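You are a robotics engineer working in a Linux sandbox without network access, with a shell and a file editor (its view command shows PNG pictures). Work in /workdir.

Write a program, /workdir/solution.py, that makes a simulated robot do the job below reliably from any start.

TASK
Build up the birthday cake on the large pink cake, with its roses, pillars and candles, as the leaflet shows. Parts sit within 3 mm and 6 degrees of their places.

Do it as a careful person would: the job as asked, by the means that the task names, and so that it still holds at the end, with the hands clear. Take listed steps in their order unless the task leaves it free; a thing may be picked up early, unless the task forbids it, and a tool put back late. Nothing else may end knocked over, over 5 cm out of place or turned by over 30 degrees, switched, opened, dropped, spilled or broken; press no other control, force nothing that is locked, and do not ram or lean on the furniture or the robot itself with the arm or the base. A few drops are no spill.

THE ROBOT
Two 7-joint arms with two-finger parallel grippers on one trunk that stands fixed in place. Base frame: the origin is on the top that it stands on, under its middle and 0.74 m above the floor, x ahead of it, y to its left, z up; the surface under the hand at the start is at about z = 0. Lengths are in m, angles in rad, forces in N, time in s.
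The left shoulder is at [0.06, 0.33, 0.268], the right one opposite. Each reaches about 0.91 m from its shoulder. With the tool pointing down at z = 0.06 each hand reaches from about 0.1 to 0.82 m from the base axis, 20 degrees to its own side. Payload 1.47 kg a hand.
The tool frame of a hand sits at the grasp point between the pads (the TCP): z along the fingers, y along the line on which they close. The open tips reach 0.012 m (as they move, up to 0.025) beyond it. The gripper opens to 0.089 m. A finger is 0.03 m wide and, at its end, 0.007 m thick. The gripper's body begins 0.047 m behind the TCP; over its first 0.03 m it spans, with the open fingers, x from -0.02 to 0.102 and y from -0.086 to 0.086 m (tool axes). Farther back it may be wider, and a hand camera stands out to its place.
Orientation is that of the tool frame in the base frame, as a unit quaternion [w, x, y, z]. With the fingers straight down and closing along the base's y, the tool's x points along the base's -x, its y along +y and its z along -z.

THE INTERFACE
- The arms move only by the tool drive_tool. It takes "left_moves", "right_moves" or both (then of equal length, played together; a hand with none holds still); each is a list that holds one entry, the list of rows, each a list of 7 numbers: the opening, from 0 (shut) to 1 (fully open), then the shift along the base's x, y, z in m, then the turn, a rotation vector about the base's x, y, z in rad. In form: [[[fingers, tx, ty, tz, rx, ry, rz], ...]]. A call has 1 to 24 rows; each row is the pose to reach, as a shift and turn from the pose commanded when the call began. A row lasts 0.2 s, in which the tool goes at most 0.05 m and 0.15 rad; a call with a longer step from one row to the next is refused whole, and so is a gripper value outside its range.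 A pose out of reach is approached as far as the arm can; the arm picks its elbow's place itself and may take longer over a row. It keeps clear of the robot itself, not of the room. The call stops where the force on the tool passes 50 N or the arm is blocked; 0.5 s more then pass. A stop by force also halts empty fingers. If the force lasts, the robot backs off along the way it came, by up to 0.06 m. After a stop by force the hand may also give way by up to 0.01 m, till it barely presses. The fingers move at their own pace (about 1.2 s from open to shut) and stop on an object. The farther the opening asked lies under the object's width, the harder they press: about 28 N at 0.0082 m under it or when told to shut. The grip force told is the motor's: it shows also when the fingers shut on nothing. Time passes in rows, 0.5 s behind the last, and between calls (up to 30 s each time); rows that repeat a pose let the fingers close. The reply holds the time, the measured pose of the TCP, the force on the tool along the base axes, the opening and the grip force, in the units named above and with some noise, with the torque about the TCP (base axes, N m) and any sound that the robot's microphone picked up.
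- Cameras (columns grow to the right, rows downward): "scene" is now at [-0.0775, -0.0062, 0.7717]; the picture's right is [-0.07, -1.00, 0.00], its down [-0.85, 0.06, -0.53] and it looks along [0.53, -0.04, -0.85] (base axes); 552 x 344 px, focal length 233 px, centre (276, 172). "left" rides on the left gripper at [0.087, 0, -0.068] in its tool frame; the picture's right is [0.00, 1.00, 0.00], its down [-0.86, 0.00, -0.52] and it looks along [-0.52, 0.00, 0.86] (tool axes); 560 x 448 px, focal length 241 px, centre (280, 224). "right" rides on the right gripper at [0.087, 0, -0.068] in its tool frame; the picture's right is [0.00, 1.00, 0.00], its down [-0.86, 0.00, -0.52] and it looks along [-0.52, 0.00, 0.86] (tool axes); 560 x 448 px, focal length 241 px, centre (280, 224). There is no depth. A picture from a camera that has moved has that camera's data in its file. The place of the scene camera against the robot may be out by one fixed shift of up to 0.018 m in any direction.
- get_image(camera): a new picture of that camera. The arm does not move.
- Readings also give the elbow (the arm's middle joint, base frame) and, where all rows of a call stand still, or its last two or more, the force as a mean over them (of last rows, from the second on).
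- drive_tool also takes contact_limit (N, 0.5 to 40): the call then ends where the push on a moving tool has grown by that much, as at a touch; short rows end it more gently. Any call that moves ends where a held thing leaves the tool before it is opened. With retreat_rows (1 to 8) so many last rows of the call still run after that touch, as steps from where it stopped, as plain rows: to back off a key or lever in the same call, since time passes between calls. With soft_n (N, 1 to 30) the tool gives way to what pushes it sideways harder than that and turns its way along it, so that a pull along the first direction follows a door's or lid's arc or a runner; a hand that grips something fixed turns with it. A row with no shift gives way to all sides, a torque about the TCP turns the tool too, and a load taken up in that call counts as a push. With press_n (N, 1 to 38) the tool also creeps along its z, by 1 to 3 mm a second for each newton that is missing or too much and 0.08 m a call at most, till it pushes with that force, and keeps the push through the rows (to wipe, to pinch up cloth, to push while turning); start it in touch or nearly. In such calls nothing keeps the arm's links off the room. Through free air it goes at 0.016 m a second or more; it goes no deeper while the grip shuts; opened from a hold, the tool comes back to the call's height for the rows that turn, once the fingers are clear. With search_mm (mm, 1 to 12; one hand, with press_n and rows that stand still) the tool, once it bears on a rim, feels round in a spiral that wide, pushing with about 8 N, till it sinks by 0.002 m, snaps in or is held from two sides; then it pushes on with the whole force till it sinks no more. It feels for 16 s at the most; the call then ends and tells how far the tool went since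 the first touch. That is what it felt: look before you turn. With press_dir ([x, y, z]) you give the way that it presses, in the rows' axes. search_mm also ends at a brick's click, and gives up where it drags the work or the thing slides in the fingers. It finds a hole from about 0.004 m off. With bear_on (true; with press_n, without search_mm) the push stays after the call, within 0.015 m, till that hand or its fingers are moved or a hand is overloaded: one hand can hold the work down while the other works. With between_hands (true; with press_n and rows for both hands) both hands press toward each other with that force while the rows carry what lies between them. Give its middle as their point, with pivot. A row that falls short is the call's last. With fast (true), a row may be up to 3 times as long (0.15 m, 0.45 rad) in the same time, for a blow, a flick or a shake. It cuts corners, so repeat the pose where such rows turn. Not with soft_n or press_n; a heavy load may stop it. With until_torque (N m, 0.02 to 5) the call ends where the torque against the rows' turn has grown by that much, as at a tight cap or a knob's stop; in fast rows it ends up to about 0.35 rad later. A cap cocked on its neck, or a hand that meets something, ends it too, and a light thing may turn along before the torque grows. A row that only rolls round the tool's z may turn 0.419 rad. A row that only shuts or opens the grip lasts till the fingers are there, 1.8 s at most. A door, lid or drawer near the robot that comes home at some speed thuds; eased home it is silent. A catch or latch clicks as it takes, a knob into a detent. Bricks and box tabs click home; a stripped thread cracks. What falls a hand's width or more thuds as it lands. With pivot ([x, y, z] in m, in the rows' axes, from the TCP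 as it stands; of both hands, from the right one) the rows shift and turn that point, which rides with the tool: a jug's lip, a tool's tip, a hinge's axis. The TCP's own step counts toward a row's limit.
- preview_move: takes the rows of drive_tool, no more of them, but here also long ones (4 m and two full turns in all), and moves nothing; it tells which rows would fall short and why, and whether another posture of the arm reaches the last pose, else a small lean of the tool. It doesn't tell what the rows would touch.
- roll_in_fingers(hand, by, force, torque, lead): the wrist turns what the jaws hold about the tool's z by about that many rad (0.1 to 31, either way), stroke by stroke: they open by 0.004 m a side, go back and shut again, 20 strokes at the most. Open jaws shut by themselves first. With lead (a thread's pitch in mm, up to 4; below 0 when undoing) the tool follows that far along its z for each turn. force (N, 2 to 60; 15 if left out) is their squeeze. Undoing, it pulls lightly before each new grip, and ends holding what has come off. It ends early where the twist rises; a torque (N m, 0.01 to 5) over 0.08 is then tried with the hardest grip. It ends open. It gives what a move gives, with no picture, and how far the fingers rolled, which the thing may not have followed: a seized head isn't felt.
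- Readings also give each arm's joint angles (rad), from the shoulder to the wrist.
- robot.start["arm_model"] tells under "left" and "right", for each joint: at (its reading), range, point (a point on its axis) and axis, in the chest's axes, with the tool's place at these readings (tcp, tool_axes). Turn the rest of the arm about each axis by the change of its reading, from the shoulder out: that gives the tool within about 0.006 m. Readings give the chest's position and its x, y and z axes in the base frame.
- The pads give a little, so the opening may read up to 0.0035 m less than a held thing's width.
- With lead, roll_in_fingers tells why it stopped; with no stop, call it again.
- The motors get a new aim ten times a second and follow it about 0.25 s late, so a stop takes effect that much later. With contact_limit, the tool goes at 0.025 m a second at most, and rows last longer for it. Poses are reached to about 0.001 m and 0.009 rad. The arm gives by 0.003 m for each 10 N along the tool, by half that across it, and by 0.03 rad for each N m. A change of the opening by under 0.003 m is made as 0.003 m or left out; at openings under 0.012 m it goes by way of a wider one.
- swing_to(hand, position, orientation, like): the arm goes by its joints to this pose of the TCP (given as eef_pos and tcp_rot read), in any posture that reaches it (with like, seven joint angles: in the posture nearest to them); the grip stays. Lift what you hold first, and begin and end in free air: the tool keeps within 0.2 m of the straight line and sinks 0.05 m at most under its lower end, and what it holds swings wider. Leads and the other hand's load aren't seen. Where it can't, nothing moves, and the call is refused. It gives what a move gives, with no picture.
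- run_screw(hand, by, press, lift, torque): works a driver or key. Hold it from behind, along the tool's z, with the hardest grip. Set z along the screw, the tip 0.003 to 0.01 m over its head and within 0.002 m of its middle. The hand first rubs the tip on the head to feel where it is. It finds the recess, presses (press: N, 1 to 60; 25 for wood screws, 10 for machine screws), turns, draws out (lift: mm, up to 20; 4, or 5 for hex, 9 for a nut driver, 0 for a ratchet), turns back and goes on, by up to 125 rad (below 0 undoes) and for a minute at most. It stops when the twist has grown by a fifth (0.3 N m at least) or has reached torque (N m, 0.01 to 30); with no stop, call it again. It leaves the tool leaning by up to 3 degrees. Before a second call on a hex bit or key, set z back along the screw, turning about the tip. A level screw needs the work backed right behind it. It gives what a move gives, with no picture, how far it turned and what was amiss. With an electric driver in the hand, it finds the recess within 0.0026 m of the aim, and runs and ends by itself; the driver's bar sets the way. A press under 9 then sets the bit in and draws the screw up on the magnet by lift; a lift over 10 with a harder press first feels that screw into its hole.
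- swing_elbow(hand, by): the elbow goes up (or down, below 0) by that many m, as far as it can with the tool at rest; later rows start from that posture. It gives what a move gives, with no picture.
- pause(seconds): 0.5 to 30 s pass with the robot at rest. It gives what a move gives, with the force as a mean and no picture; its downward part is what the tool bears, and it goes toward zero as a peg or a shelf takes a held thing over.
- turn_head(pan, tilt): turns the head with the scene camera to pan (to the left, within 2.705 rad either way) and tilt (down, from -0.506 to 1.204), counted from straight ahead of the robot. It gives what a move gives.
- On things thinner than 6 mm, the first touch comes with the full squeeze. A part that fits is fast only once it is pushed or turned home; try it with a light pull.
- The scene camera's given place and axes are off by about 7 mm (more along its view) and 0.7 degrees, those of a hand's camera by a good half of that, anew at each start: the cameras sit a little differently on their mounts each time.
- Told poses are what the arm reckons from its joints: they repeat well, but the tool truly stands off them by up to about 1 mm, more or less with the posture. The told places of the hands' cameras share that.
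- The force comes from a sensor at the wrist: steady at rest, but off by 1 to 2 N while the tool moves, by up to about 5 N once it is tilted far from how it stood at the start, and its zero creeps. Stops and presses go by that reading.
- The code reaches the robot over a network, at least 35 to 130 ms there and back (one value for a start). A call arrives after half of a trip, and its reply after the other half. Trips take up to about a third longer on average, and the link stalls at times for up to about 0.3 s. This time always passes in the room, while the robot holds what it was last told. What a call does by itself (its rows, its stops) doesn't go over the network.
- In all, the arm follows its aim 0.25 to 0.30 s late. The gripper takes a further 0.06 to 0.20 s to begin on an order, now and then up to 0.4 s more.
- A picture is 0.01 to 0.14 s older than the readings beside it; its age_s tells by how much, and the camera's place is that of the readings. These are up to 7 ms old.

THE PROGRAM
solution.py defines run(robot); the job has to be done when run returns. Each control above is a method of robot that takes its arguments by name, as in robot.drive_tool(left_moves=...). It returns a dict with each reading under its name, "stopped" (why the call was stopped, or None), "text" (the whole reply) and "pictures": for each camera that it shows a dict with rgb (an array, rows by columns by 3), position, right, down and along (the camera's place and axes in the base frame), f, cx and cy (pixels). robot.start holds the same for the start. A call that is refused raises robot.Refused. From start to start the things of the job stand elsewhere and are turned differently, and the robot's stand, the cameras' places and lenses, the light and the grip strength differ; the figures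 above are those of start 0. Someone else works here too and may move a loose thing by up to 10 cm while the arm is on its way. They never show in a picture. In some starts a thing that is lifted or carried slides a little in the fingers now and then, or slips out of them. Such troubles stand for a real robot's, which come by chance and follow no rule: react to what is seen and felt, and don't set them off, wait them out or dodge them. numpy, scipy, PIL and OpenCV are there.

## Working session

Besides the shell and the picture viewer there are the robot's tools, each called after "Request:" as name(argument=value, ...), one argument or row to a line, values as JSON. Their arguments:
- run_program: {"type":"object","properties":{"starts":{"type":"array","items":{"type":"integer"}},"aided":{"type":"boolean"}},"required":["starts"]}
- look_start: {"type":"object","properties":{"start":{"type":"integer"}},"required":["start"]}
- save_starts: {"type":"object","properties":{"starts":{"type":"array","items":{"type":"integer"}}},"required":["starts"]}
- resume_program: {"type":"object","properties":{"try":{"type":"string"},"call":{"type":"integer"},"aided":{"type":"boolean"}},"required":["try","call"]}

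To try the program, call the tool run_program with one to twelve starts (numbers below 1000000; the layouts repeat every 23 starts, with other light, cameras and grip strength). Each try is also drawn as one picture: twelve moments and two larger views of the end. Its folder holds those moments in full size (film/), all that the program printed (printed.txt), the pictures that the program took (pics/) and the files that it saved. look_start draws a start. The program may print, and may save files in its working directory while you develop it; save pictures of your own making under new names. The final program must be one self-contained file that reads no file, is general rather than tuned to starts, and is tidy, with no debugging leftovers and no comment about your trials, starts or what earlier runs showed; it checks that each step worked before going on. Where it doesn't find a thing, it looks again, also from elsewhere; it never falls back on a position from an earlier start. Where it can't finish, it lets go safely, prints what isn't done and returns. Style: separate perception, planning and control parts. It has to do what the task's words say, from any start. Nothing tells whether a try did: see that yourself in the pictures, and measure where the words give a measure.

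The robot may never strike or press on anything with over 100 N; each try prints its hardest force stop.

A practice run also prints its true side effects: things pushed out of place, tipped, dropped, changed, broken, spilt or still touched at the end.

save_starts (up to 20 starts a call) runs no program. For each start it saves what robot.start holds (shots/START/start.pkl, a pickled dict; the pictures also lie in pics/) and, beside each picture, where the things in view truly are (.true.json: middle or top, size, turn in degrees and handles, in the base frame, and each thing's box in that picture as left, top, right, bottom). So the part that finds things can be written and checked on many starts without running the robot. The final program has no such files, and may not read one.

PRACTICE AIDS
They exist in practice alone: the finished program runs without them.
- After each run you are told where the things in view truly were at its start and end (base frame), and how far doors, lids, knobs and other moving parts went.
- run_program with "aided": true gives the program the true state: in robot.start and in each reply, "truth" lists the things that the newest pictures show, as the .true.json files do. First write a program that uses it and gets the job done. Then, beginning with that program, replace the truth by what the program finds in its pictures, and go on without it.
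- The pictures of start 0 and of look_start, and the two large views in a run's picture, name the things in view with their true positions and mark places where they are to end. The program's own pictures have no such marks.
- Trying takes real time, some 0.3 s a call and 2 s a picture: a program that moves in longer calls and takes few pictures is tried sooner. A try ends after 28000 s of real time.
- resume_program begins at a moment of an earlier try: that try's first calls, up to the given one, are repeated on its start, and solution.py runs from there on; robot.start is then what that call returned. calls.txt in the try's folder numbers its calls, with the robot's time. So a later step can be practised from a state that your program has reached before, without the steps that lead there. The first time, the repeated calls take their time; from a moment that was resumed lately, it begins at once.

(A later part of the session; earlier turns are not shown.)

```bash
cd /workdir; cat src/g_parts.py src/h_marks.py; cat tmp/t36.py
```

```text
# ======================================================================================
# Perception: the loose parts
# ======================================================================================

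SURE_FIT = 0.4
LOOK_ALIKE = {'yellow': 'gold', 'gold': 'yellow'}


class Outline:
    """Points on a shape's silhouette and on its face, for each angle between its axis and the eye.

    They are given in the shape's frame, turned so that the eye lies toward +x.
    """

    STEP, EDGE_POINTS, FACE_POINTS = np.radians(5), 48, 16

    def __init__(self, shape):
        self.palette = sorted(set(shape.colours))
        corners = np.vstack([[0, 0], np.c_[shape.depths, shape.radii], [shape.length, 0]])
        along = np.r_[0, np.cumsum(norm(np.diff(corners, axis=0)))]
        self.grain = along[-1] / 170
        marks = np.arange(0, along[-1], self.grain)
        depths, radii = (np.interp(marks, along, column) for column in corners.T)
        rings = radii[:, None, None] * circle(96) + depths[:, None, None] * UP
        rows = np.clip(np.searchsorted(along, marks) - 2, 0, len(shape.colours) - 1)
        colours = np.repeat([self.palette.index(shape.colours[row]) for row in rows], rings.shape[1])
        tables = [self.trace(rings, colours, tilt) for tilt in np.arange(0, np.pi + 0.01, self.STEP)]
        self.points, self.normals, self.colours, sizes = (np.array(table) for table in zip(*tables))
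        self.weights = np.repeat(sizes / sizes.mean(0), [self.EDGE_POINTS, self.FACE_POINTS], 1) / self.points.shape[1]

    def trace(self, rings, colours, tilt):
        axes, points = about(1, tilt), rings.reshape(-1, 3)
        flat = (rings @ axes)[..., :2] / self.grain * 2
        flat += 4 - flat.min((0, 1))
        front = np.full((flat.max((0, 1))[::-1] + 5).astype(int), -1, np.int32)
        for i in np.arange(len(rings) - 1)[::1 if tilt < np.pi / 2 else -1]:
            hull = cv2.convexHull(np.round(flat[i:i + 2].reshape(-1, 2)).astype(np.int32))
            cv2.fillConvexPoly(front, hull, int(i))
        mask = (front >= 0).astype(np.uint8)
        rim = max(cv2.findContours(mask, cv2.RETR_EXTERNAL, cv2.CHAIN_APPROX_NONE)[0], key=len)[:, 0]
        picks = np.linspace(0, len(rim), self.EDGE_POINTS, endpoint=False).astype(int)
        tangents = unit(rim[(picks + 4) % len(rim)] - rim[picks - 4])
        inside = np.argwhere(cv2.erode(mask, np.ones((5, 5))))[:, ::-1]
        spots = np.vstack([rim[picks], inside[np.linspace(0, len(inside) - 1, self.FACE_POINTS + 2).astype(int)[1:-1]]])
        ring = front[spots[:, 1], spots[:, 0]]
        nearest = ring * rings.shape[1] + norm(flat[ring] - spots[:, None]).argmin(1)
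        places = np.c_[(spots - flat[0, 0]) * self.grain / 2, points[nearest] @ axes[:, 2]] @ axes.T
        normals = np.c_[-tangents[:, 1], tangents[:, 0], np.zeros(len(picks))] @ axes.T
        return places, normals, colours[nearest], (cv2.arcLength(rim, True), mask.sum())

    def evidence(self, view, tops, axes, spread, by_cake=False):
        """For each pose: the mean support (-1 to 1) that its points get from the view, and the share seen.

        By a cake, white takes on the cake's colour: there faint edges count, and none that lack the part's colour.
        """
        toward = view.eye - tops
        sides = np.round(angle_between(toward, axes) / self.STEP).astype(int)
        turned = np.swapaxes(axes_along(axes, toward), 1, 2)
        points = tops[:, None] + self.points[sides] @ turned
        pixel = (spread * norm(toward) / view.focal)[:, None, None]
        edge, face = np.split(points, [self.EDGE_POINTS], 1)
        outward, depth = self.normals[sides] @ turned, np.clip(1.5 * MM, pixel, 2.2 * pixel)
        places = np.hstack([edge - outward * pixel, edge + outward * pixel, edge - outward * depth, face])
        inner, outer, body = np.split(sample(view.tints, view.project(places)), [self.EDGE_POINTS, 2 * self.EDGE_POINTS], 1)
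        palette = [('pale' if by_cake else 'ivory') if colour == 'white' else colour for colour in self.palette]
        own = np.choose(self.colours[sides], [likeness(colour, body) for colour in palette])
        half, anyhow, bar = (0.15, 0.8, 0.7) if by_cake else (0.35, 1.1, 0.45)
        edges = contrast(inner, outer, half) * (anyhow + (2 - anyhow) * own[:, :self.EDGE_POINTS]) - bar
        seen = view.sees(points) * self.weights[sides]
        return (np.hstack([edges, own[:, self.EDGE_POINTS:] - 0.6]) * seen).sum(1), seen.sum(1)


outline_of = functools.cache(Outline)


def sphere(count):
    """Directions spread evenly all round."""
    steps = np.arange(count) + 0.5
    return direction(steps * np.pi * (3 - 5 ** 0.5), np.arcsin(1 - 2 * steps / count))


class Fitter:
    """Fits a shape to several views. With platforms it has to rest on them or on the table; without, it is by a cake."""

    def __init__(self, shape, views, random, platforms=None):
        self.shape, self.views, self.random, self.platforms = shape, views, random, platforms

    def unrest(self, tops, axes):
        """How far each pose floats or sinks in, from 0 to 1; an upright part may stand in a hole."""
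        if self.platforms is None or self.shape is PLATE:
            return 0
        rings = tops[:, None] + axes[:, None] * self.shape.depths[:, None]
        lowest = rings[..., 2] - self.shape.radii * norm(axes[:, :2])[:, None]
        floating = (lowest - level_under(rings, self.platforms)).min(1)
        sunk = (level_under(rings, self.platforms[:1]) - lowest).max(1)
        for solid in self.platforms[1:]:
            inside = (0.5 * self.shape.radii - solid.distance(rings)).max(1)
            sunk = np.maximum(sunk, inside * ramp(axes[:, 2], -0.998, -0.99))
        miss = np.maximum(np.maximum(floating, sunk) - 0.5 * MM, 0)
        return miss / (miss + 4 * MM)

    def support(self, tops, axes, spread=1.0):
        """How well the views bear out each pose, and how much of it they show; both summed over the views."""
        total, seen = np.sum([outline_of(self.shape).evidence(view, tops, axes, spread, self.platforms is None)
                              for view in self.views], 0)
        return total - 0.3 * len(self.views) * self.unrest(tops, axes), seen

    def refine(self, pose, shift, turn, stiffness=0.0, spread=1.0, rounds=12):
        """The best pose near the given one, its support, and its fit (about 0.5 for a true part, 0 for none).

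        `shift` and `turn` tell how far off the pose may be, and `stiffness` how much it is to be trusted.
        """
        scale = np.r_[np.full(3, shift), np.broadcast_to(turn, 2)]

        def unpack(values):
            axes = unit(pose[:3, 2] + (values * scale)[..., 3:] @ pose[:3, :2].T)
            return pose[:3, 3] + (values * scale)[..., :3] + (pose[:3, 2] - axes) * self.shape.middle, axes

        def score(values):
            return self.support(*unpack(values), spread)[0] - stiffness * np.log1p(norm(values) ** 2)

        top, axis = unpack(search(score, np.zeros(5), np.ones(5), self.random, rounds)[0])
        total, seen = self.support(top[None], axis[None], spread)
        return frame(axes_along(axis, pose[:3, 0]), top), total[0], total[0] / (seen[0] + 0.25 * len(self.views) ** 0.5)

    def any_way(self, spot):
        """The pose of a part whose middle lies near the spot, and its fit. Poses of easy rest are favoured."""
        shape, axes = self.shape, np.vstack([-UP, UP, sphere(260)])
        axes = axes[axes[:, 2] < {PLATE: -0.8, CANDLE: 0.3}.get(shape, 2)]
        depths = shape.middle + shape.length * (np.linspace(-0.3, 0.3, 5) if shape.length > 0.05 else np.zeros(1))
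        tops = spot - axes * depths[:, None, None]
        scores = self.support(tops.reshape(-1, 3), np.tile(axes, (len(depths), 1)), 2.0)[0].reshape(tops.shape[:2])
        poses, scores = frame(axes_along(axes), tops[scores.argmax(0), range(len(axes))]), scores.max(0)
        rough = []
        while len(rough) < 4 and np.isfinite(scores.max()):
            best = scores.argmax()
            scores[angle_between(axes, axes[best]) < 0.9] = -np.inf
            rough.append(self.refine(poses[best], 3 * MM, 0.2, spread=1.4, rounds=6))
        free = self.refine(max(rough, key=lambda entry: entry[1])[0], 1.5 * MM, 0.12)
        found = [(1.0, free)]
        for pose in poses[np.abs(axes[:, 2]) == 1]:
            found.append((1.15 if pose[2, 2] < 0 else 1.03, self.refine(pose, 3 * MM, 0, rounds=9)))
        if abs(free[0][2, 2]) < 0.6:
            flat = frame(axes_along(free[0][:3, 2] * [1, 1, 0], UP), free[0][:3, 3] + UP * free[0][2, 2] * shape.middle)
            found.append((1.1, self.refine(flat, 2 * MM, (0, 0.1), rounds=9)))
        pose, _, fit = max(found, key=lambda entry: entry[0] * entry[1][1])[1]
        return pose, fit


def nearest_views(views, spot, count=8):
    return sorted((view for view in views if view.sees(spot, 15 * MM)), key=lambda view: norm(view.eye - spot))[:count]


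def coloured_spots(views, colour, cells, size, count):
    """The cells (x, y, z, 3) at which most views show a blob of the colour, best first."""
    votes = pooled(views, [likeness(colour, view.tints) for view in views], cells, 1.0)
    step = norm(cells[1, 0, 0] - cells[0, 0, 0])
    votes = ndimage.gaussian_filter(votes, size / step / 2, mode='constant')
    peaks = np.argwhere((votes == ndimage.maximum_filter(votes, 1 + 2 * int(size / step + 0.5))) & (votes > 0.12))
    peaks = peaks[np.argsort(-votes[tuple(peaks.T)])[:count]]
    return cells[tuple(peaks.T)]


def find_parts(shape, views, cells, world, count, random, hunches=()):
    """Parts of a shape that the world does not hold yet, as (fit, thing), best first.

    About `count` are expected; `hunches` are spots to try besides those that the colour points to.
    """
    colour, size = shape.colours[0], min(shape.radius, 25 * MM)
    alike = [solid for item in world.items for solid in item.solids_of(colour, LOOK_ALIKE.get(colour, colour))]
    views = [view.past(world.solids()).blind_to(alike) for view in views]
    found = []
    for spot in [*coloured_spots(views, colour, cells, size, 2 * count + 3), *hunches]:
        near = nearest_views(views, spot)
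        if len(near) >= 2 and not (count and any(fit > SURE_FIT and thing.distance(spot) < 0 for fit, thing in found)):
            pose, fit = Fitter(shape, near, random, world.platforms(spot, 0.08)).any_way(spot)
            found.append((fit, Thing(shape, pose)))
    kept = []
    for fit, thing in sorted(found, key=lambda entry: -entry[0]):
        if min(item.distance(thing.middle) for item in world.items + [other for _, other in kept]) > 3 * MM:
            kept.append((fit, thing))
    return kept


# ======================================================================================
# Perception: a part over its seat
# ======================================================================================

class Landmarks:
    """The free holes of a cake and the parts on it; those near the focus count most."""

    def __init__(self, cake, holes, parts, focus):
        self.centres, self.bores = cake.holes()[holes], cake.shape.bores[holes]
        self.top, self.parts, self.focus = cake.top, parts, focus

    def weight(self, point):
        return 1 / (1 + (norm(point - self.focus) / 0.045) ** 2)

    def evidence(self, view, motions):
        """How well the view bears out each motion (n, 4, 4) of the cake, and how much of the marks it shows."""
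        total, shown = np.zeros(len(motions)), 0.0
        width = max(0.6 * MM, 0.9 * norm(view.eye - self.focus) / view.focal)
        for centre, bore in zip(self.centres, self.bores):
            rings = centre + np.array([bore - width, bore + width])[:, None, None] * circle(24)
            seen = view.sees(transform(motions, rings[1])) * self.weight(centre) / 24
            inner, outer = (sample(view.tints, view.project(transform(motions, ring)))[..., 0] for ring in rings)
            total += (np.sqrt(np.clip(1 - np.exp(inner - outer), 0, 0.6)) * seen).sum(1) - 0.15 * seen.sum(1)
            shown += seen.sum(1).mean()
        for part in self.parts:
            poses, weight = motions @ part.pose, 0.4 * self.weight(part.middle)
            support, seen = outline_of(part.shape).evidence(view, poses[:, :3, 3], poses[:, :3, 2], 1.0)
            total, shown = total + weight * support, shown + weight * seen.mean()
        return total, shown

    def offset(self, view, span=5 * MM):
        """How far, across the line of sight, the marks show from where they should; the fit; and how much shows."""
        across, shift = axes_along(self.focus - view.eye)[:, :2], np.zeros(3)
        for half in (span, 1.2 * MM):
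            shifts = shift + grid(*[np.linspace(-half, half, 13)] * 2) @ across.T
            total, shown = self.evidence(view, frame(origin=shifts))
            weights = np.maximum(total - total.max() + 0.08 * abs(total.max()), 0) + 1e-12
            shift = shifts[total.argmax()] if half == span else weights @ shifts / weights.sum()
        return shift, total.max() / (shown + 0.1), shown

    def motion(self, views, span, turn, rise, random):
        """The motion of the cake, by about that shift, turn and rise at most, that the views bear out best; and the fit."""
        def motions(values):
            return frame(about(2, values[..., 3]), self.top + values[..., :3]) @ frame(origin=-self.top)

        def score(values):
            return sum(self.evidence(view, motions(values))[0] for view in views)

        steps = np.array([2.5 * MM, 2.5 * MM, 3 * MM, 3 * MM / norm(self.centres - self.top).max(initial=0.075)])
        counts = np.floor(np.array([span, span, rise, turn]) / steps)
        tries = grid(*(np.arange(-count, count + 1) for count in counts)) * steps
        best = tries[np.concatenate([score(some) for some in np.array_split(tries, 1 + len(tries) // 2000)]).argmax()]
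        values, total = search(score, best, steps * [0.5, 0.5, 0.5 if rise else 1e-4, 0.5], random, 7, 60)
        return motions(values), total / (0.1 + sum(self.evidence(view, motions(values[None]))[1] for view in views))


def common_shift(views, offsets, focus):
    """The level shift of a cake that best explains the offsets seen in the views."""
    across = np.vstack([axes_along(focus - view.eye)[:, :2].T for view in views])
    seen = np.sum(across * np.repeat(offsets, 2, 0), 1)
    return np.r_[np.linalg.solve(across[:, :2].T @ across[:, :2] + 0.05 * np.eye(2), across[:, :2].T @ seen), 0]


def fit_held(shape, views, pose, tool, random, trust):
    """The pose of a part in a hand, and the fit. It is taken to have slid only if that fits better by `trust`."""
    fitter, across = Fitter(shape, views, random), tool[:3, 1]
    pad = transform(tool, UP[None] * (finger_reach(0.02) - 8 * MM))[0]
    pad = pose[:3, 3] + pose[:3, 2] * np.clip((pad - pose[:3, 3]) @ pose[:3, 2], 0, shape.length)
    tight, loose = np.array([[0.8 * MM, 0.5 * MM, 0.8 * MM, 0.02, 0.012], [5.5 * MM, 0.7 * MM, 5.5 * MM, 0.27, 0.02]])

    def unpack(values):
        turns = rotation(values[:, 3:] @ [across, np.cross(across, pose[:3, 2])])
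        return pad + turns @ (pose[:3, 3] - pad) + values[:, :3] @ tool[:3, :3].T, turns @ pose[:3, 2]

    def score(values, scale, spread=1.0):
        return fitter.support(*unpack(values), spread)[0] - 0.01 * norm(values / scale) ** 2

    shifts = np.arange(-5, 6) * 2 * MM
    slides = grid(shifts, [0], shifts, np.radians(np.arange(-40, 41, 4)), [0])
    kept = search(functools.partial(score, scale=tight), np.zeros(5), tight, random, 8)
    slid = search(functools.partial(score, scale=loose), slides[score(slides, loose, 1.6).argmax()], 1.4 * tight, random, 10)
    tops, axes = unpack((slid if slid[1] > kept[1] + trust else kept)[0][None])
    total, seen = fitter.support(tops, axes)
    return frame(axes_along(axes[0], pose[:3, 0]), tops[0]), total[0] / (seen[0] + 0.25 * len(views) ** 0.5)


def height_over_seat(views, seat):
    """How far a part that stands in a seat is from home, and the fit."""
    heights = np.arange(-3 * MM, seat.shape.entry, 0.25 * MM)
    tops = seat.pose[:3, 3] + np.outer(heights, UP)
    total, seen = Fitter(seat.shape, views, None).support(tops, np.tile(-UP, (len(tops), 1)))
    fits = ndimage.gaussian_filter1d(total / (seen + 0.25), 1.5)
    return heights[fits.argmax()], fits.max()


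def turn_to_feet(views, plate):
    """The plate's pose, turned about its axis so that its feet lie where they show; and the fit."""
    turns = np.radians(np.arange(-45, 45, 0.5))
    tops = transform(plate @ frame(about(2, turns)), FEET).reshape(-1, 3)
    axes = np.tile(plate[:3, 2], (len(tops), 1))
    total, seen = np.sum([outline_of(FOOT).evidence(view, tops, axes, 1.0) for view in views], 0).reshape(2, -1, 4).sum(2)
    fits = ndimage.gaussian_filter1d(total / (seen + 0.5), 1.5, mode='wrap')
    return plate @ frame(about(2, turns[fits.argmax()])), fits.max() - np.median(fits)


exec(open('/workdir/tmp/load.py').read())
run=sys.argv[1]; ims=[]
for n in map(int,sys.argv[2:]):
    v=vw(run,n); ims.append(bgr(v))
cv2.imwrite('/workdir/tmp/m.png',np.hstack(ims))
```

```bash
cd /workdir; OMP_NUM_THREADS=1 python3 tmp/t36.py 019_start18 549 558 561 565 576 579
```

```text
(no output)
```

View /workdir/tmp/m.png

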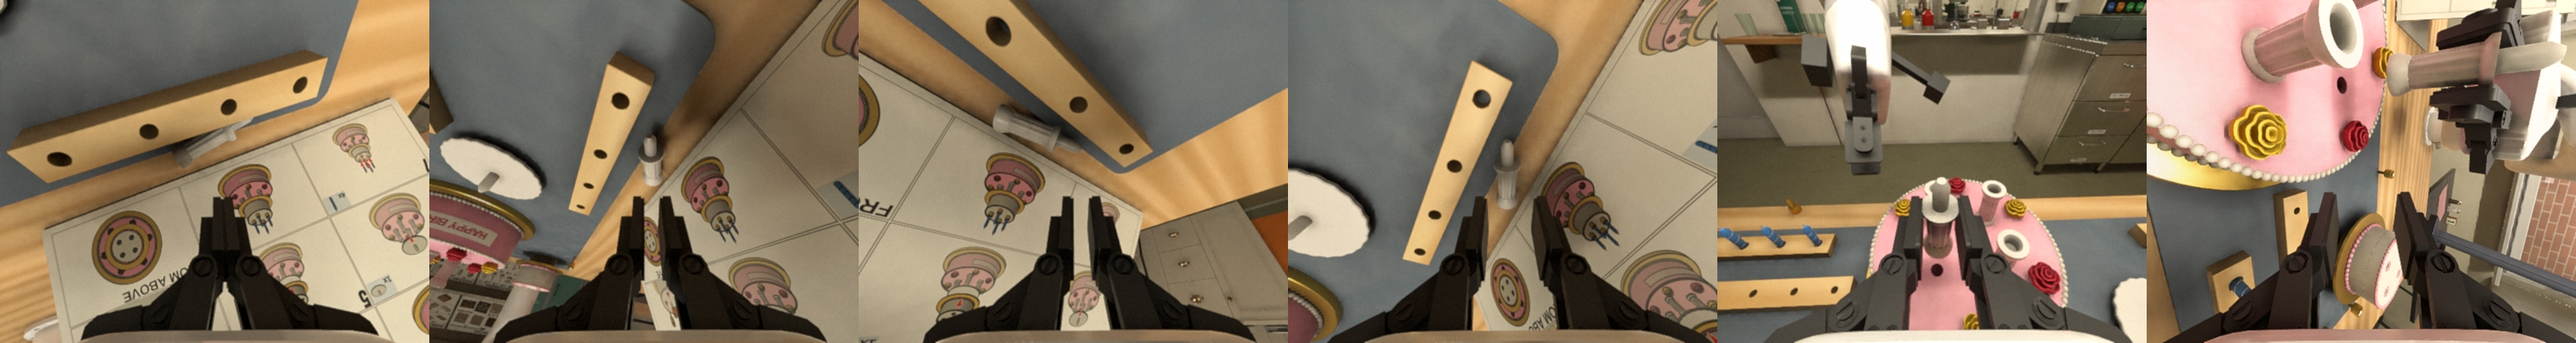

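```bash
cd /workdir; ls; ls tmp | head -100; wc -l src/*.py; cat tmp/build.sh; cat tmp/r1.py; cat tmp/dev.py | head -80
```

```text
__pycache__
pics
runs
shots
solution.py
src
start0
tmp
all.sh
base.py
build.sh
cal0.pkl
cal1.pkl
cal11.pkl
cal13.pkl
cal18.pkl
cal19.pkl
cal2.pkl
cal3.pkl
cal4.pkl
cal6.pkl
cal7.pkl
cal9.pkl
dev.py
devlog.py
dry.py
e.py
e1.py
e2.py
ed.py
exp_survey.py
fake.py
g_old.py
geo.py
insp.py
kin.py
l0.png
l1.png
lay0.pkl
lay1.pkl
lay11.pkl
lay13.pkl
lay18.pkl
lay19.pkl
lay2.pkl
lay3.pkl
lay4.pkl
lay6.pkl
lay7.pkl
lay9.pkl
lg.sh
load.py
m.png
m2.png
mont.py
mos.npy
o1
o1.txt
o2
o2.txt
parts0.pkl
parts1.pkl
parts11.pkl
parts13.pkl
parts18.pkl
parts19.pkl
parts2.pkl
parts3.pkl
parts4.pkl
parts6.pkl
parts7.pkl
parts9.pkl
planeview.py
r0.py
r1.py
r2.py
res.sh
s.png
src_bak1
sum.py
t1.py
t10.py
t11.py
t12.py
t13.py
t14.py
t15.py
t16.py
t17.py
t2.py
t20.py
t21.py
t22.py
t23.py
t24.py
t25.py
t26.py
t27.py
t28.py
t29.py
t3.py
t30.py
t31.py
t32.py
t33.py
t34.py
t35.py
t36.py
   205 src/a_geometry.py
   134 src/b_robot.py
   260 src/c_world.py
   142 src/d_view.py
    72 src/e_scene.py
   108 src/f_cakes.py
   184 src/g_parts.py
   105 src/h_marks.py
   198 src/m_plan.py
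   251 src/n_grasp.py
    83 src/o_cradle.py
   200 src/r_motion.py
   308 src/s_scout.py
    95 src/t_bear.py
   342 src/u_job.py
    10 src/z_run.py
  2697 total
#!/bin/bash
# usage: build.sh [extra files]  -> solution.py
cd /workdir; cat src/[a-x]_*.py "$@" > solution.py; python3 -m py_compile solution.py && wc -l solution.py
def run(robot):
    b=begin(robot,globals().get('RESUME'))
    try: b.build()
    except Exception: log(traceback.format_exc()); print(traceback.format_exc()[-300:])
    save_state(b,'end'); b.finish(); print(b.undone()); log('* NOTE','DONE' if not b.undone() else 'UNDONE')
import os, traceback
KEY={'red rose':'red sugar','yellow rose':'yellow sugar','pillar':'pillar','holder':'holder','candle':'twist','plate':'separator','small cake':'small white','large cake':'large pink'}
SHAPES={s.name:s for s in (PLATE,*ROSES.values(),CANDLE,PILLAR,HOLDER,BIG_CAKE,SMALL_CAKE,FOOT,BOARD)}
G={}
def vs(shape,pose):
    T=[x for x in (G['robot'].truth or []) if KEY[shape.name] in x['name']]
    c=pose[:3,3]+pose[:3,2]*(0.039 if shape is PLATE else shape.length)/2; tilt=np.degrees(angle_between(pose[:3,2],-UP))
    if not T: return f'at {np.round(c,4)} tilt {tilt:.0f}'
    x=min(T,key=lambda x:norm(c-x['centre'])); return f'at {np.round(c,3)} err {np.round((c-x["centre"])*1000,1)} tilt {tilt:.0f}/{x.get("tilt")}'
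def desc(m): return None if m is None else f'{m.hand[0]} {"E" if abs(m.hold[1,2])>.7 else "b"}{np.degrees(np.arctan2(m.hold[0,2],m.hold[2,2])):.0f} t{np.degrees(angle_between(m.tool[:3,2],-UP)):.0f} w{m.opening*1000:.0f} c{m.cost:.1f}'
def hook(owner,name,before=None,after=None):
    f=owner[name] if isinstance(owner,dict) else getattr(owner,name)
    def g(*a,**k):
        if before: before(*a,**k)
        r=f(*a,**k)
        if after: after(r,*a,**k)
        return r
    owner.__setitem__(name,g) if isinstance(owner,dict) else setattr(owner,name,g)
class Pk(pickle.Pickler):
    def persistent_id(s,o):
        if isinstance(o,Shape): return ('shape',o.name)
        if isinstance(o,type) and o.__name__ in globals() and globals()[o.__name__] is o: return ('class',o.__name__)
        if isinstance(o,np.ndarray) and o.dtype==np.float32 and o.ndim>1 and o.size>10000: return ('none',0)
class Upk(pickle.Unpickler):
    def persistent_load(s,p): return SHAPES[p[1]] if p[0]=='shape' else globals()[p[1]] if p[0]=='class' else None
def dump(name,o):
    with open(name,'wb') as f: Pk(f).dump(o)
def save_state(b,tag):
    n=G['robot'].n; sc=b.scout
    dump(f'state{n}.pkl',dict(items=b.world.items,scout={k:v for k,v in vars(sc).items() if k not in('arms','planner','world','random')},arms={k:v for k,v in vars(b.arms).items() if k not in ('robot','planner')},held=b.held,n=n,start={k:v for k,v in G['start'].items() if k in('arm_model','chest axes','chest position')}))
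    log(f'== STATE {n} {tag} t={b.arms.reading.get("clock")} rt={time.time()-G["robot"].t0:.0f}')
def load_state(robot,path):
    d=Upk(open(path,'rb')).load(); robot.start={**robot.start,**d['start']}; b=Builder(robot); G['start']=d['start']
    b.world.items[:]=d['items']; vars(b.scout).update(d['scout']); vars(b.arms).update(d['arms']); b.held=d['held']; robot.n=d['n']; return b
def pic(r,arms,hand):
    r.n=G['robot'].n; r.cast=arms.casts.get(hand); r.truth=G['robot'].truth; dump(f'view{r.n}.pkl',r)
hook(Arms,'picture',after=pic)
hook(Builder,'advance',before=lambda b,seats:save_state(b,f'{seats[0].shape.name} {len(seats)}'))
hook(Builder,'recover',before=lambda b,t:log('!! TROUBLE',type(t).__name__,t))
hook(Builder,'choose',after=lambda r,b,seat:log('* plan',r[0].name,desc(r[1]),'>',desc(r[2])))
hook(Scout,'inspect',before=lambda s,t:log('* inspect',t.name,vs(t.shape,t.pose)),after=lambda r,s,t:log('*   ->',vs(t.shape,t.pose),[v.n for v in r]))
hook(Scout,'check',after=lambda r,s,t,v:log('* check',vs(t.shape,t.pose),v[-1].n))
hook(globals(),'find_parts',after=lambda r,sh,*a:log('* found',sh.name,np.round([f for f,t in r],2)))
hook(globals(),'find_mat',after=lambda r,*a:log('* mat',round(r[1],2)))
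hook(globals(),'calibrate',after=lambda r,*a:log('* calib',round(r[2],2),vs(BIG_CAKE,r[0])))
hook(Landmarks,'offset',after=lambda r,m,v,**k:log('* offset',v.hand,v.n,np.round(r[0]*1000,1),round(r[1],2),round(r[2],2),f'd={norm(v.eye-m.focus):.2f} el={np.degrees(np.arcsin(unit(v.eye-m.focus)[2])):.0f}'))
def _held(r,sh,views,pose,tool,rnd,trust):
    log('* held',vs(sh,r[0]),f'fit {r[1]:.2f} moved',np.round((r[0]-pose)[:3,3]*1000,1),f'{np.degrees(angle_between(r[0][:3,2],pose[:3,2])):.1f}'); dump(f'held{G["robot"].n}.pkl',dict(shape=sh,views=[(v.n,v.pose) for v in views],pose=r[0],prior=pose,items=G['b'].world.items))
hook(globals(),'fit_held',after=_held)
hook(globals(),'turn_to_feet',after=lambda r,v,p:log('* feet',round(r[1],2),np.degrees(azimuth_of(r[0][:3,0]))%90))
hook(Arms,'press',after=lambda r,*a:log('* pressed, short',round(r*1000,1)))
hook(Handling,'tamping',after=lambda r,*a:log('* TAMP',desc(r)))
hook(Builder,'confirm',after=lambda r,b,t,seat:log('* SEATED',t.name,vs(t.shape,seat.pose)))
hook(globals(),'height_over_seat',after=lambda r,*a:log('* height',round(r[0]*1000,1),round(r[1],2)))
def begin(robot,resume=None):
    robot=G['robot']=Spy(robot); G['start']=robot.start
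    G['b']=b=load_state(robot,resume) if resume else Builder(robot)
    return b
def _moved(r,arms,hand):
    T=G['robot'].truth or []; K=G.setdefault('known',{})
    for t in T:
        if t['name'].count('cake') and 'pillar' not in t['name'] or 'separator' in t['name'] or 'leaflet' in t['name']:
            c=np.array(t['centre'])
            if t['name'] in K and norm(c-K[t['name']])>0.0025: log('* MOVED',t['name'],K[t['name']],c,t.get('tilt'),t.get('turn'))
            if t['name'] not in K or norm(c-K[t['name']])>0.0025: K[t['name']]=c
hook(Arms,'picture',after=_moved)
hook(Builder,'serves',after=lambda r,b,put,*a:log('* serves',r,desc(put)))
hook(Landmarks,'motion',after=lambda r,m,*a:log('* motion',np.round((transform(r[0],m.top[None])[0]-m.top)*1000,1),round(np.degrees(azimuth_of(r[0][:3,0])),1),'fit',round(r[1],2)))
hook(Scout,'locate',after=lambda r,s,c,*a:log('* locate',c.name,vs(c.shape,c.pose)))
hook(Builder,'mount',after=lambda r,b,seat:log('* NOTE','SMALL' if seat.part else 'cleared'))
hook(Builder,'drag',before=lambda b,t:log('* NOTE drag'))
hook(Handling,'dragging',after=lambda r,*a:log('* dragplan',r and (r[0].cost,r[0].opening,r[1])))
hook(Scout,'review',after=lambda r,s,seats:log('* NOTE','R'+''.join('?' for x in seats if not x.part)))
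hook(globals(),'find_leaflet',after=lambda r,*a:log('* leaflet',r[0][:3,3],r[0][:3,0],round(r[1],2),[(t['centre'],t.get('yaw')) for t in G['robot'].truth or [] if 'leaflet' in t['name']]))
hook(Scout,'find_spike',after=lambda r,s,seat:log('* spike',np.round(seat.place[:3,3]*1000,1),vs(PLATE,shifted(seat.pose,-UP*.030))))
hook(Bearer,'weight',after=lambda r,b:log('* weight',round(r,2),b.arms.force('left'),b.arms.force('right'),*([vs(SMALL_CAKE,b.pose())] if b.holds else [])))
hook(globals(),'plan_cradle',after=lambda r,*a:log('* cradle',r and [desc(m) for m in r.moves]))
```

```bash
cd /workdir; cat src/u_job.py
```

```text
# ======================================================================================
# Control: the job
# ======================================================================================

FAIR_COST, DETOUR_COST, PATIENCE = 8.0, 4.5, 12
TOUCH, PUSH, PULL = 3.0, 6.5, 14.0


class Builder:
    """Brings the parts into their seats, one after the other."""

    def __init__(self, robot):
        self.world = World()
        self.planner = Planner(robot.start, self.world)
        self.handling = Handling(self.planner)
        self.arms = Arms(robot, self.planner)
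        self.scout = Scout(self.arms)
        self.close_views, self.detours = {}, collections.Counter()
        self.held, self.fumbles = None, 0

    def build(self):
        """Takes the leaflet's steps in order. The roses, which stay within reach, are checked again at the end."""
        for attempts_left in (2, 1, 0):
            try:
                if not self.scout.seats:
                    self.scout.survey()
                break
            except Setback:
                if not attempts_left:
                    raise
                self.arms.park()
        for seats in self.scout.seats + self.scout.seats[:1]:
            self.complete(seats)
            if len(seats) > 1:
                with contextlib.suppress(NoWay):
                    self.scout.review(seats)
                self.complete(seats)

    def finish(self):
        """Puts down whatever is still in a hand, and takes the hands away from the work."""
        for _ in range(3):
            with contextlib.suppress(Setback):
                if self.held:
                    self.lay_down([])
        with contextlib.suppress(Setback):
            self.arms.park()

    def undone(self):
        """The names of the parts that are not in their places."""
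        if not self.scout.seats:
            return ['all parts']
        return [seat.shape.name for seats in self.scout.seats for seat in seats if not seat.part]

    def complete(self, seats):
        """Works till the seats of one step are filled, and sorts out what goes wrong on the way."""
        trouble, in_vain = None, 0
        while free := [seat for seat in seats if not seat.part]:
            if in_vain > PATIENCE:
                raise trouble or Setback(f'a {free[0].shape.name} would not go into its place')
            self.handling.whim = 0.1 * max(in_vain - 1, 0)
            try:
                if trouble:
                    self.recover(trouble)
                trouble = None
                self.advance(free)
            except Setback as setback:
                trouble = setback
            in_vain = 0 if any(seat.part for seat in free) else in_vain + 1

    def recover(self, trouble):
        """Finds out again what the trouble has put in doubt."""
        self.close_views.clear()
        if self.held:
            self.fumbles += 1
            self.feel()
        if isinstance(trouble, NoWay):
            self.arms.park()
        elif isinstance(trouble, Lost) and trouble.shape in PARTS:
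            self.scout.search(trouble.shape, trouble.spot)
        elif isinstance(trouble, Lost):
            self.scout.search_cake(trouble.shape)

    def advance(self, seats):
        """Takes one step toward filling the seats: seats a part, or brings it to where it is easier to take."""
        if self.held:
            hand, thing, hold = self.held
            put = self.insertion(seats, thing, hand, hold[None], np.zeros(1)) if self.fumbles < 3 else None
        elif seats[0].shape is SMALL_CAKE:
            return self.mount(seats[0])
        else:
            thing, pick, put = self.choose(seats)
            if seat := self.seat_under(thing, seats):
                return self.confirm(thing, seat)
            if pick is None:
                return self.drag(thing)
            self.take(thing, pick)
        if put is None:
            return self.lay_down(seats)
        return self.insert(min(seats, key=lambda seat: norm((put.tool @ put.hold - seat.pose)[:3, 3])), put)

    def mount(self, seat):
        """Sets the small cake on the spike, once there is room for the hands on both sides of it."""
        scout, small = self.scout, self.scout.small
        if scout.lacking(HOLDER):
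            scout.search(HOLDER, small.top)
        scout.find_spike(seat)
        scout.locate(small, 20 * MM)
        plan = plan_cradle(self.handling, small, seat)
        if plan is None:
            return self.clear_stand(seat)
        if not Bearer(self.arms, small, plan).mount():
            raise Setback('the small cake did not get onto the spike')
        scout.locate(small, 8 * MM, 12 * MM)
        if norm(small.top - seat.pose[:3, 3]) > 4 * MM:
            raise Setback('the small cake does not sit on the plate')
        seat.part = small
        return None

    def clear_stand(self, seat):
        """Takes away a loose part that keeps the hands from the small cake."""
        small = self.scout.small
        near = sorted(self.scout.loose(HOLDER) + self.scout.loose(CANDLE), key=lambda thing: small.distance(thing.middle))
        thing = next((thing for i, thing in enumerate(near) if plan_cradle(self.handling, small, seat, near[:i + 1])), None)
        if thing is None:
            raise Setback('no way to take the small cake')
        self.close_views[thing] = self.scout.inspect(thing)
        detour = self.handling.paired(thing, functools.partial(self.laying, thing), False)
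        if detour is None:
            return self.drag(thing)
        self.take(thing, detour[0])
        return self.lay_down([])

    @staticmethod
    def seat_under(thing, seats):
        """The seat in which a part stands already, or None."""
        for seat in seats:
            miss = thing.top - seat.pose[:3, 3]
            if seat.shape is thing.shape and thing.axis[2] < -0.99 and norm(miss[:2]) < 3 * MM and miss[2] < seat.shape.entry - 4 * MM:
                return seat
        return None

    def choose(self, seats):
        """The part to take next, and its pick and insertion if it has any. Awkward parts go first, while there is most room."""
        shapes = dict.fromkeys(seat.shape for seat in seats)
        plans, parts = [], [thing for shape in shapes for thing in self.scout.loose(shape)]
        for thing in sorted(parts, key=lambda thing: -thing.axis[2]):
            if thing not in self.close_views:
                self.close_views[thing] = self.scout.inspect(thing)
            if self.seat_under(thing, seats):
                return thing, None, None
            direct = self.handling.paired(thing, functools.partial(self.insertion, seats, thing), True)
            if direct:
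                plans.append((direct[1].cost, thing, *direct))
            toll = DETOUR_COST * (1 + self.detours[thing])
            if not direct or direct[1].cost > toll + 1:
                detour = self.handling.paired(thing, functools.partial(self.laying, thing), False)
                if detour:
                    plans.append((detour[1].cost + toll, thing, detour[0], None))
            if any(plan[0] < FAIR_COST for plan in plans):
                break
        if plans:
            return min(plans, key=lambda plan: plan[0])[1:]
        if len(parts) < len(seats):
            raise Lost(next(seat.shape for seat in seats if self.scout.lacking(seat.shape)), seats[0].mouth)
        return min(parts, key=lambda thing: self.detours[thing]), None, None

    def insertion(self, seats, thing, hand, holds, costs):
        return self.handling.insertion(hand, thing, holds, costs, [seat for seat in seats if seat.shape is thing.shape])

    def layings(self, thing, hand, holds, costs, count):
        return self.handling.layings(hand, thing, holds, costs, self.handling.free_spots(hand, self.scout.board, thing), count)

    def laying(self, thing, hand, holds, costs):
        return next(iter(self.layings(thing, hand, holds, costs, 1)), None)

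    def serves(self, put, thing, seats):
        """Whether a part that this move has laid down can then be taken straight to a seat."""
        pose = put.tool @ put.hold
        floor = level_under(pose[:3, 3], [self.world.mat()])
        lying = Thing(thing.shape, frame(axes_along(pose[:3, 2] * [1, 1, 0], UP), pose[:3, 3] * [1, 1, 0] + UP * (floor + thing.shape.radius)))
        self.world.add(lying)
        plan = self.handling.paired(lying, functools.partial(self.insertion, seats, lying), True)
        self.world.items.remove(lying)
        return plan is not None and plan[1].cost < FAIR_COST

    def drag(self, thing):
        """Draws a part out of a corner, with the finger tips on top of it."""
        plan = self.handling.dragging(thing)
        self.detours[thing] += 1
        if plan is None:
            raise Setback(f'no way to take a {thing.name}')
        arms, (move, shift) = self.arms, plan
        hand = move.hand
        del self.close_views[thing]
        arms.grip(hand, move.opening)
        arms.go(hand, shifted(move.tool, UP * LIFT), move.joints)
        arms.slide(hand, shifted(move.tool, UP * 8 * MM), 12 * MM, 1)
        arms.slide(hand, shifted(move.tool, -UP * 5 * MM), 1 * MM, 1, contact_limit=TOUCH)
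        start = arms.pose(hand)
        arms.slide(hand, shifted(start, shift), 4 * MM, 1, press_n=5, press_dir=[0, 0, -1], contact_limit=PULL)
        thing.place(shifted(thing.pose, (arms.pose(hand) - start)[:3, 3] * [1, 1, 0]))
        arms.slide(hand, shifted(arms.pose(hand), UP * LIFT), 10 * MM)

    def take(self, thing, pick):
        """Closes in on the part, looks once more, pinches it and lifts it."""
        arms, hand, views, before = self.arms, pick.hand, self.close_views.pop(thing), thing.pose
        arms.grip(hand, pick.opening)
        arms.go(hand, drawn_back(pick.tool, STAND_OFF), pick.joints)
        self.scout.check(thing, views + [arms.picture(hand)])
        tool = self.handling.eased(hand, thing.pose @ inverse(before) @ pick.tool, pick)
        arms.slide(hand, drawn_back(tool, 22 * MM), rests=1)
        arms.slide(hand, tool, 4 * MM, 2, contact_limit=TOUCH + 1)
        if norm(arms.pose(hand)[:3, 3] - tool[:3, 3]) > 4 * MM:
            arms.slide(hand, drawn_back(tool, STAND_OFF))
            raise Setback(f'the fingers met something on their way to a {thing.name}')
        if arms.grip(hand, 0.0) < 2.5 * MM:
            arms.grip(hand, pick.opening)
            arms.slide(hand, drawn_back(tool, STAND_OFF))
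            raise Setback(f'the fingers missed a {thing.name}')
        self.world.items.remove(thing)
        self.note_hold(hand, thing, pinched(inverse(arms.pose(hand)) @ thing.pose, thing.shape))
        arms.slide(hand, shifted(arms.pose(hand), UP * 15 * MM), 5 * MM, contact_limit=PULL)
        arms.slide(hand, shifted(tool, UP * LIFT), 15 * MM)
        self.feel()

    def note_hold(self, hand, thing, hold):
        self.held = (hand, thing, hold)
        self.arms.load[hand] = thing.shape.balls(hold)

    def forget_hold(self):
        self.arms.load[self.held[0]], self.held, self.fumbles = np.zeros((0, 4)), None, 0

    def feel(self):
        """Makes sure that the part is still between the fingers."""
        hand, thing, _ = self.held
        self.arms.rest()
        if self.arms.opening(hand) < 2.5 * MM:
            self.forget_hold()
            raise Lost(thing.shape, self.arms.pose(hand)[:3, 3])

    def let_go(self, opening, rise):
        hand, thing, hold = self.held
        tool = self.arms.pose(hand)
        self.arms.grip(hand, opening)
        self.forget_hold()
        self.world.add(thing).place(tool @ hold)
        self.arms.slide(hand, shifted(self.arms.pose(hand), UP * 15 * MM), 5 * MM)
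        self.arms.slide(hand, shifted(tool, UP * rise))

    def lay_down(self, seats):
        """Lays the held part on a free spot, if possible so that it is easy to take to one of the seats."""
        hand, thing, hold = self.held
        puts = self.layings(thing, hand, hold[None], np.zeros(1), 10)
        if not puts:
            raise Setback(f'no place to lay down a {thing.name}')
        meant = thing.shape is not PLATE and any(seat.shape is thing.shape for seat in seats)
        put = next((put for put in puts if meant and self.serves(put, thing, seats)), puts[0])
        self.arms.go(hand, shifted(put.tool, UP * LIFT), put.joints)
        self.feel()
        self.arms.slide(hand, shifted(put.tool, UP * 15 * MM))
        self.arms.slide(hand, shifted(put.tool, -UP * MM), 2 * MM, 1, contact_limit=TOUCH)
        self.let_go(put.opening, LIFT)
        self.detours[thing] += 1

    def measure_hold(self, seat, put, trust):
        """Looks at the held part over its seat and corrects the hold; returns the part's pose."""
        arms, (hand, thing, hold) = self.arms, self.held
        thing.place(arms.pose(hand) @ hold)
        views = self.scout.register(self.scout.watch(hand, thing, seat, put.joints), seat, thing.solids)
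        pose = fit_held(thing.shape, [view.past(self.world.solids()) for view in views], thing.pose,
                        arms.pose(hand), self.planner.random, trust)[0]
        if thing.shape is PLATE:
            thing.place(pose)
            pose, fit = turn_to_feet([view.past(self.world.solids() + thing.solids, -2.5 * MM) for view in views], pose)
            if fit < NO_FIT:
                raise Setback("the plate's feet do not show")
        self.note_hold(hand, thing, inverse(arms.pose(hand)) @ pose)
        return pose

    def align(self, seat, put, trust):
        """Hovers over the seat till it is known how the part lies in the hand; returns the move that fits that, or None."""
        arms, (hand, thing, _), entry = self.arms, self.held, seat.shape.entry
        for _ in range(4):
            hover = shifted(put.tool, UP * (entry + HOVER - (put.tool @ put.hold - seat.pose)[2, 3]))
            if norm((arms.pose(hand) - hover)[:3, 3]) > 0.03 or np.abs(arms.joints(hand) - put.joints[1]).max() > 0.45:
                arms.go(hand, shifted(put.tool, UP * (entry + LIFT)), put.joints)
            arms.slide(hand, hover, 12 * MM, 1)
            self.feel()
            pose = self.measure_hold(seat, put, trust)
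            put = self.handling.insertion(hand, thing, self.held[2][None], np.zeros(1), [seat], pose)
            if put is None or (steps_between(arms.pose(hand), put.tool, 1, 0.09) == 1 and norm((pose - seat.pose)[:2, 3]) < 5 * MM):
                break
        return put

    def feel_in(self, seat, put, count, span):
        """Lowers the held part into the seat's mouth, trying beside the aim if it bears on the rim; tells whether it went in."""
        arms, hand, entry = self.arms, put.hand, seat.shape.entry
        mouth = shifted(put.tool, UP * (entry - (put.tool @ put.hold - seat.pose)[2, 3]))
        for probe in probes(seat, put.tool, count, span):
            arms.slide(hand, shifted(probe @ mouth, UP * 4 * MM), 6 * MM, 2)
            arms.slide(hand, shifted(probe @ mouth, UP * 3 * MM), 1 * MM, 2)
            idle = arms.force(hand)[2]
            stopped = arms.slide(hand, shifted(probe @ mouth, -UP * min(0.6 * entry, 7 * MM)), 0.8 * MM, 2, contact_limit=TOUCH)
            if not stopped and arms.force(hand)[2] - idle < TOUCH / 2:
                return True
            arms.slide(hand, shifted(probe @ mouth, UP * 5 * MM), 4 * MM)
        return False

    def insert(self, seat, put):
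        """Brings the held part over its seat, feels it in and pushes it home."""
        hand, thing, _ = self.held
        for trust, count, span in ((0.11, 2, 2 * MM), (0.02, 6, 2 * MM), (0.02, 8, 3.5 * MM)):
            put = self.align(seat, put, trust)
            if put is None:
                break
            if self.feel_in(seat, put, count, span):
                self.arms.press(hand, put.tool[2, 3], PUSH)
                self.let_go(put.opening, seat.shape.entry + LIFT)
                return self.confirm(thing, seat)
        self.arms.slide(hand, shifted(self.arms.pose(hand), UP * LIFT))
        return self.lay_down([seat])

    def confirm(self, thing, seat):
        """Checks that the part stands in its seat, and pushes it down while it stands proud."""
        self.close_views.pop(thing, None)
        for _ in range(3):
            height = self.scout.gauge(thing, seat)
            if height < 1.8 * MM:
                seat.part = thing
                return thing.place(seat.pose)
            thing.place(shifted(seat.pose, UP * height))
            tamp = self.seat_under(thing, [seat]) and self.handling.tamping(thing, seat)
            if not tamp:
                break
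            self.arms.grip(tamp.hand, 0.0)
            self.arms.go(tamp.hand, shifted(tamp.tool, UP * LIFT), tamp.joints)
            self.arms.slide(tamp.hand, shifted(tamp.tool, UP * (height + 3 * MM)), 12 * MM, 1)
            self.arms.press(tamp.hand, tamp.tool[2, 3], PUSH)
            self.arms.slide(tamp.hand, shifted(tamp.tool, UP * LIFT))
        raise Setback(f'a {thing.name} does not go home')
```

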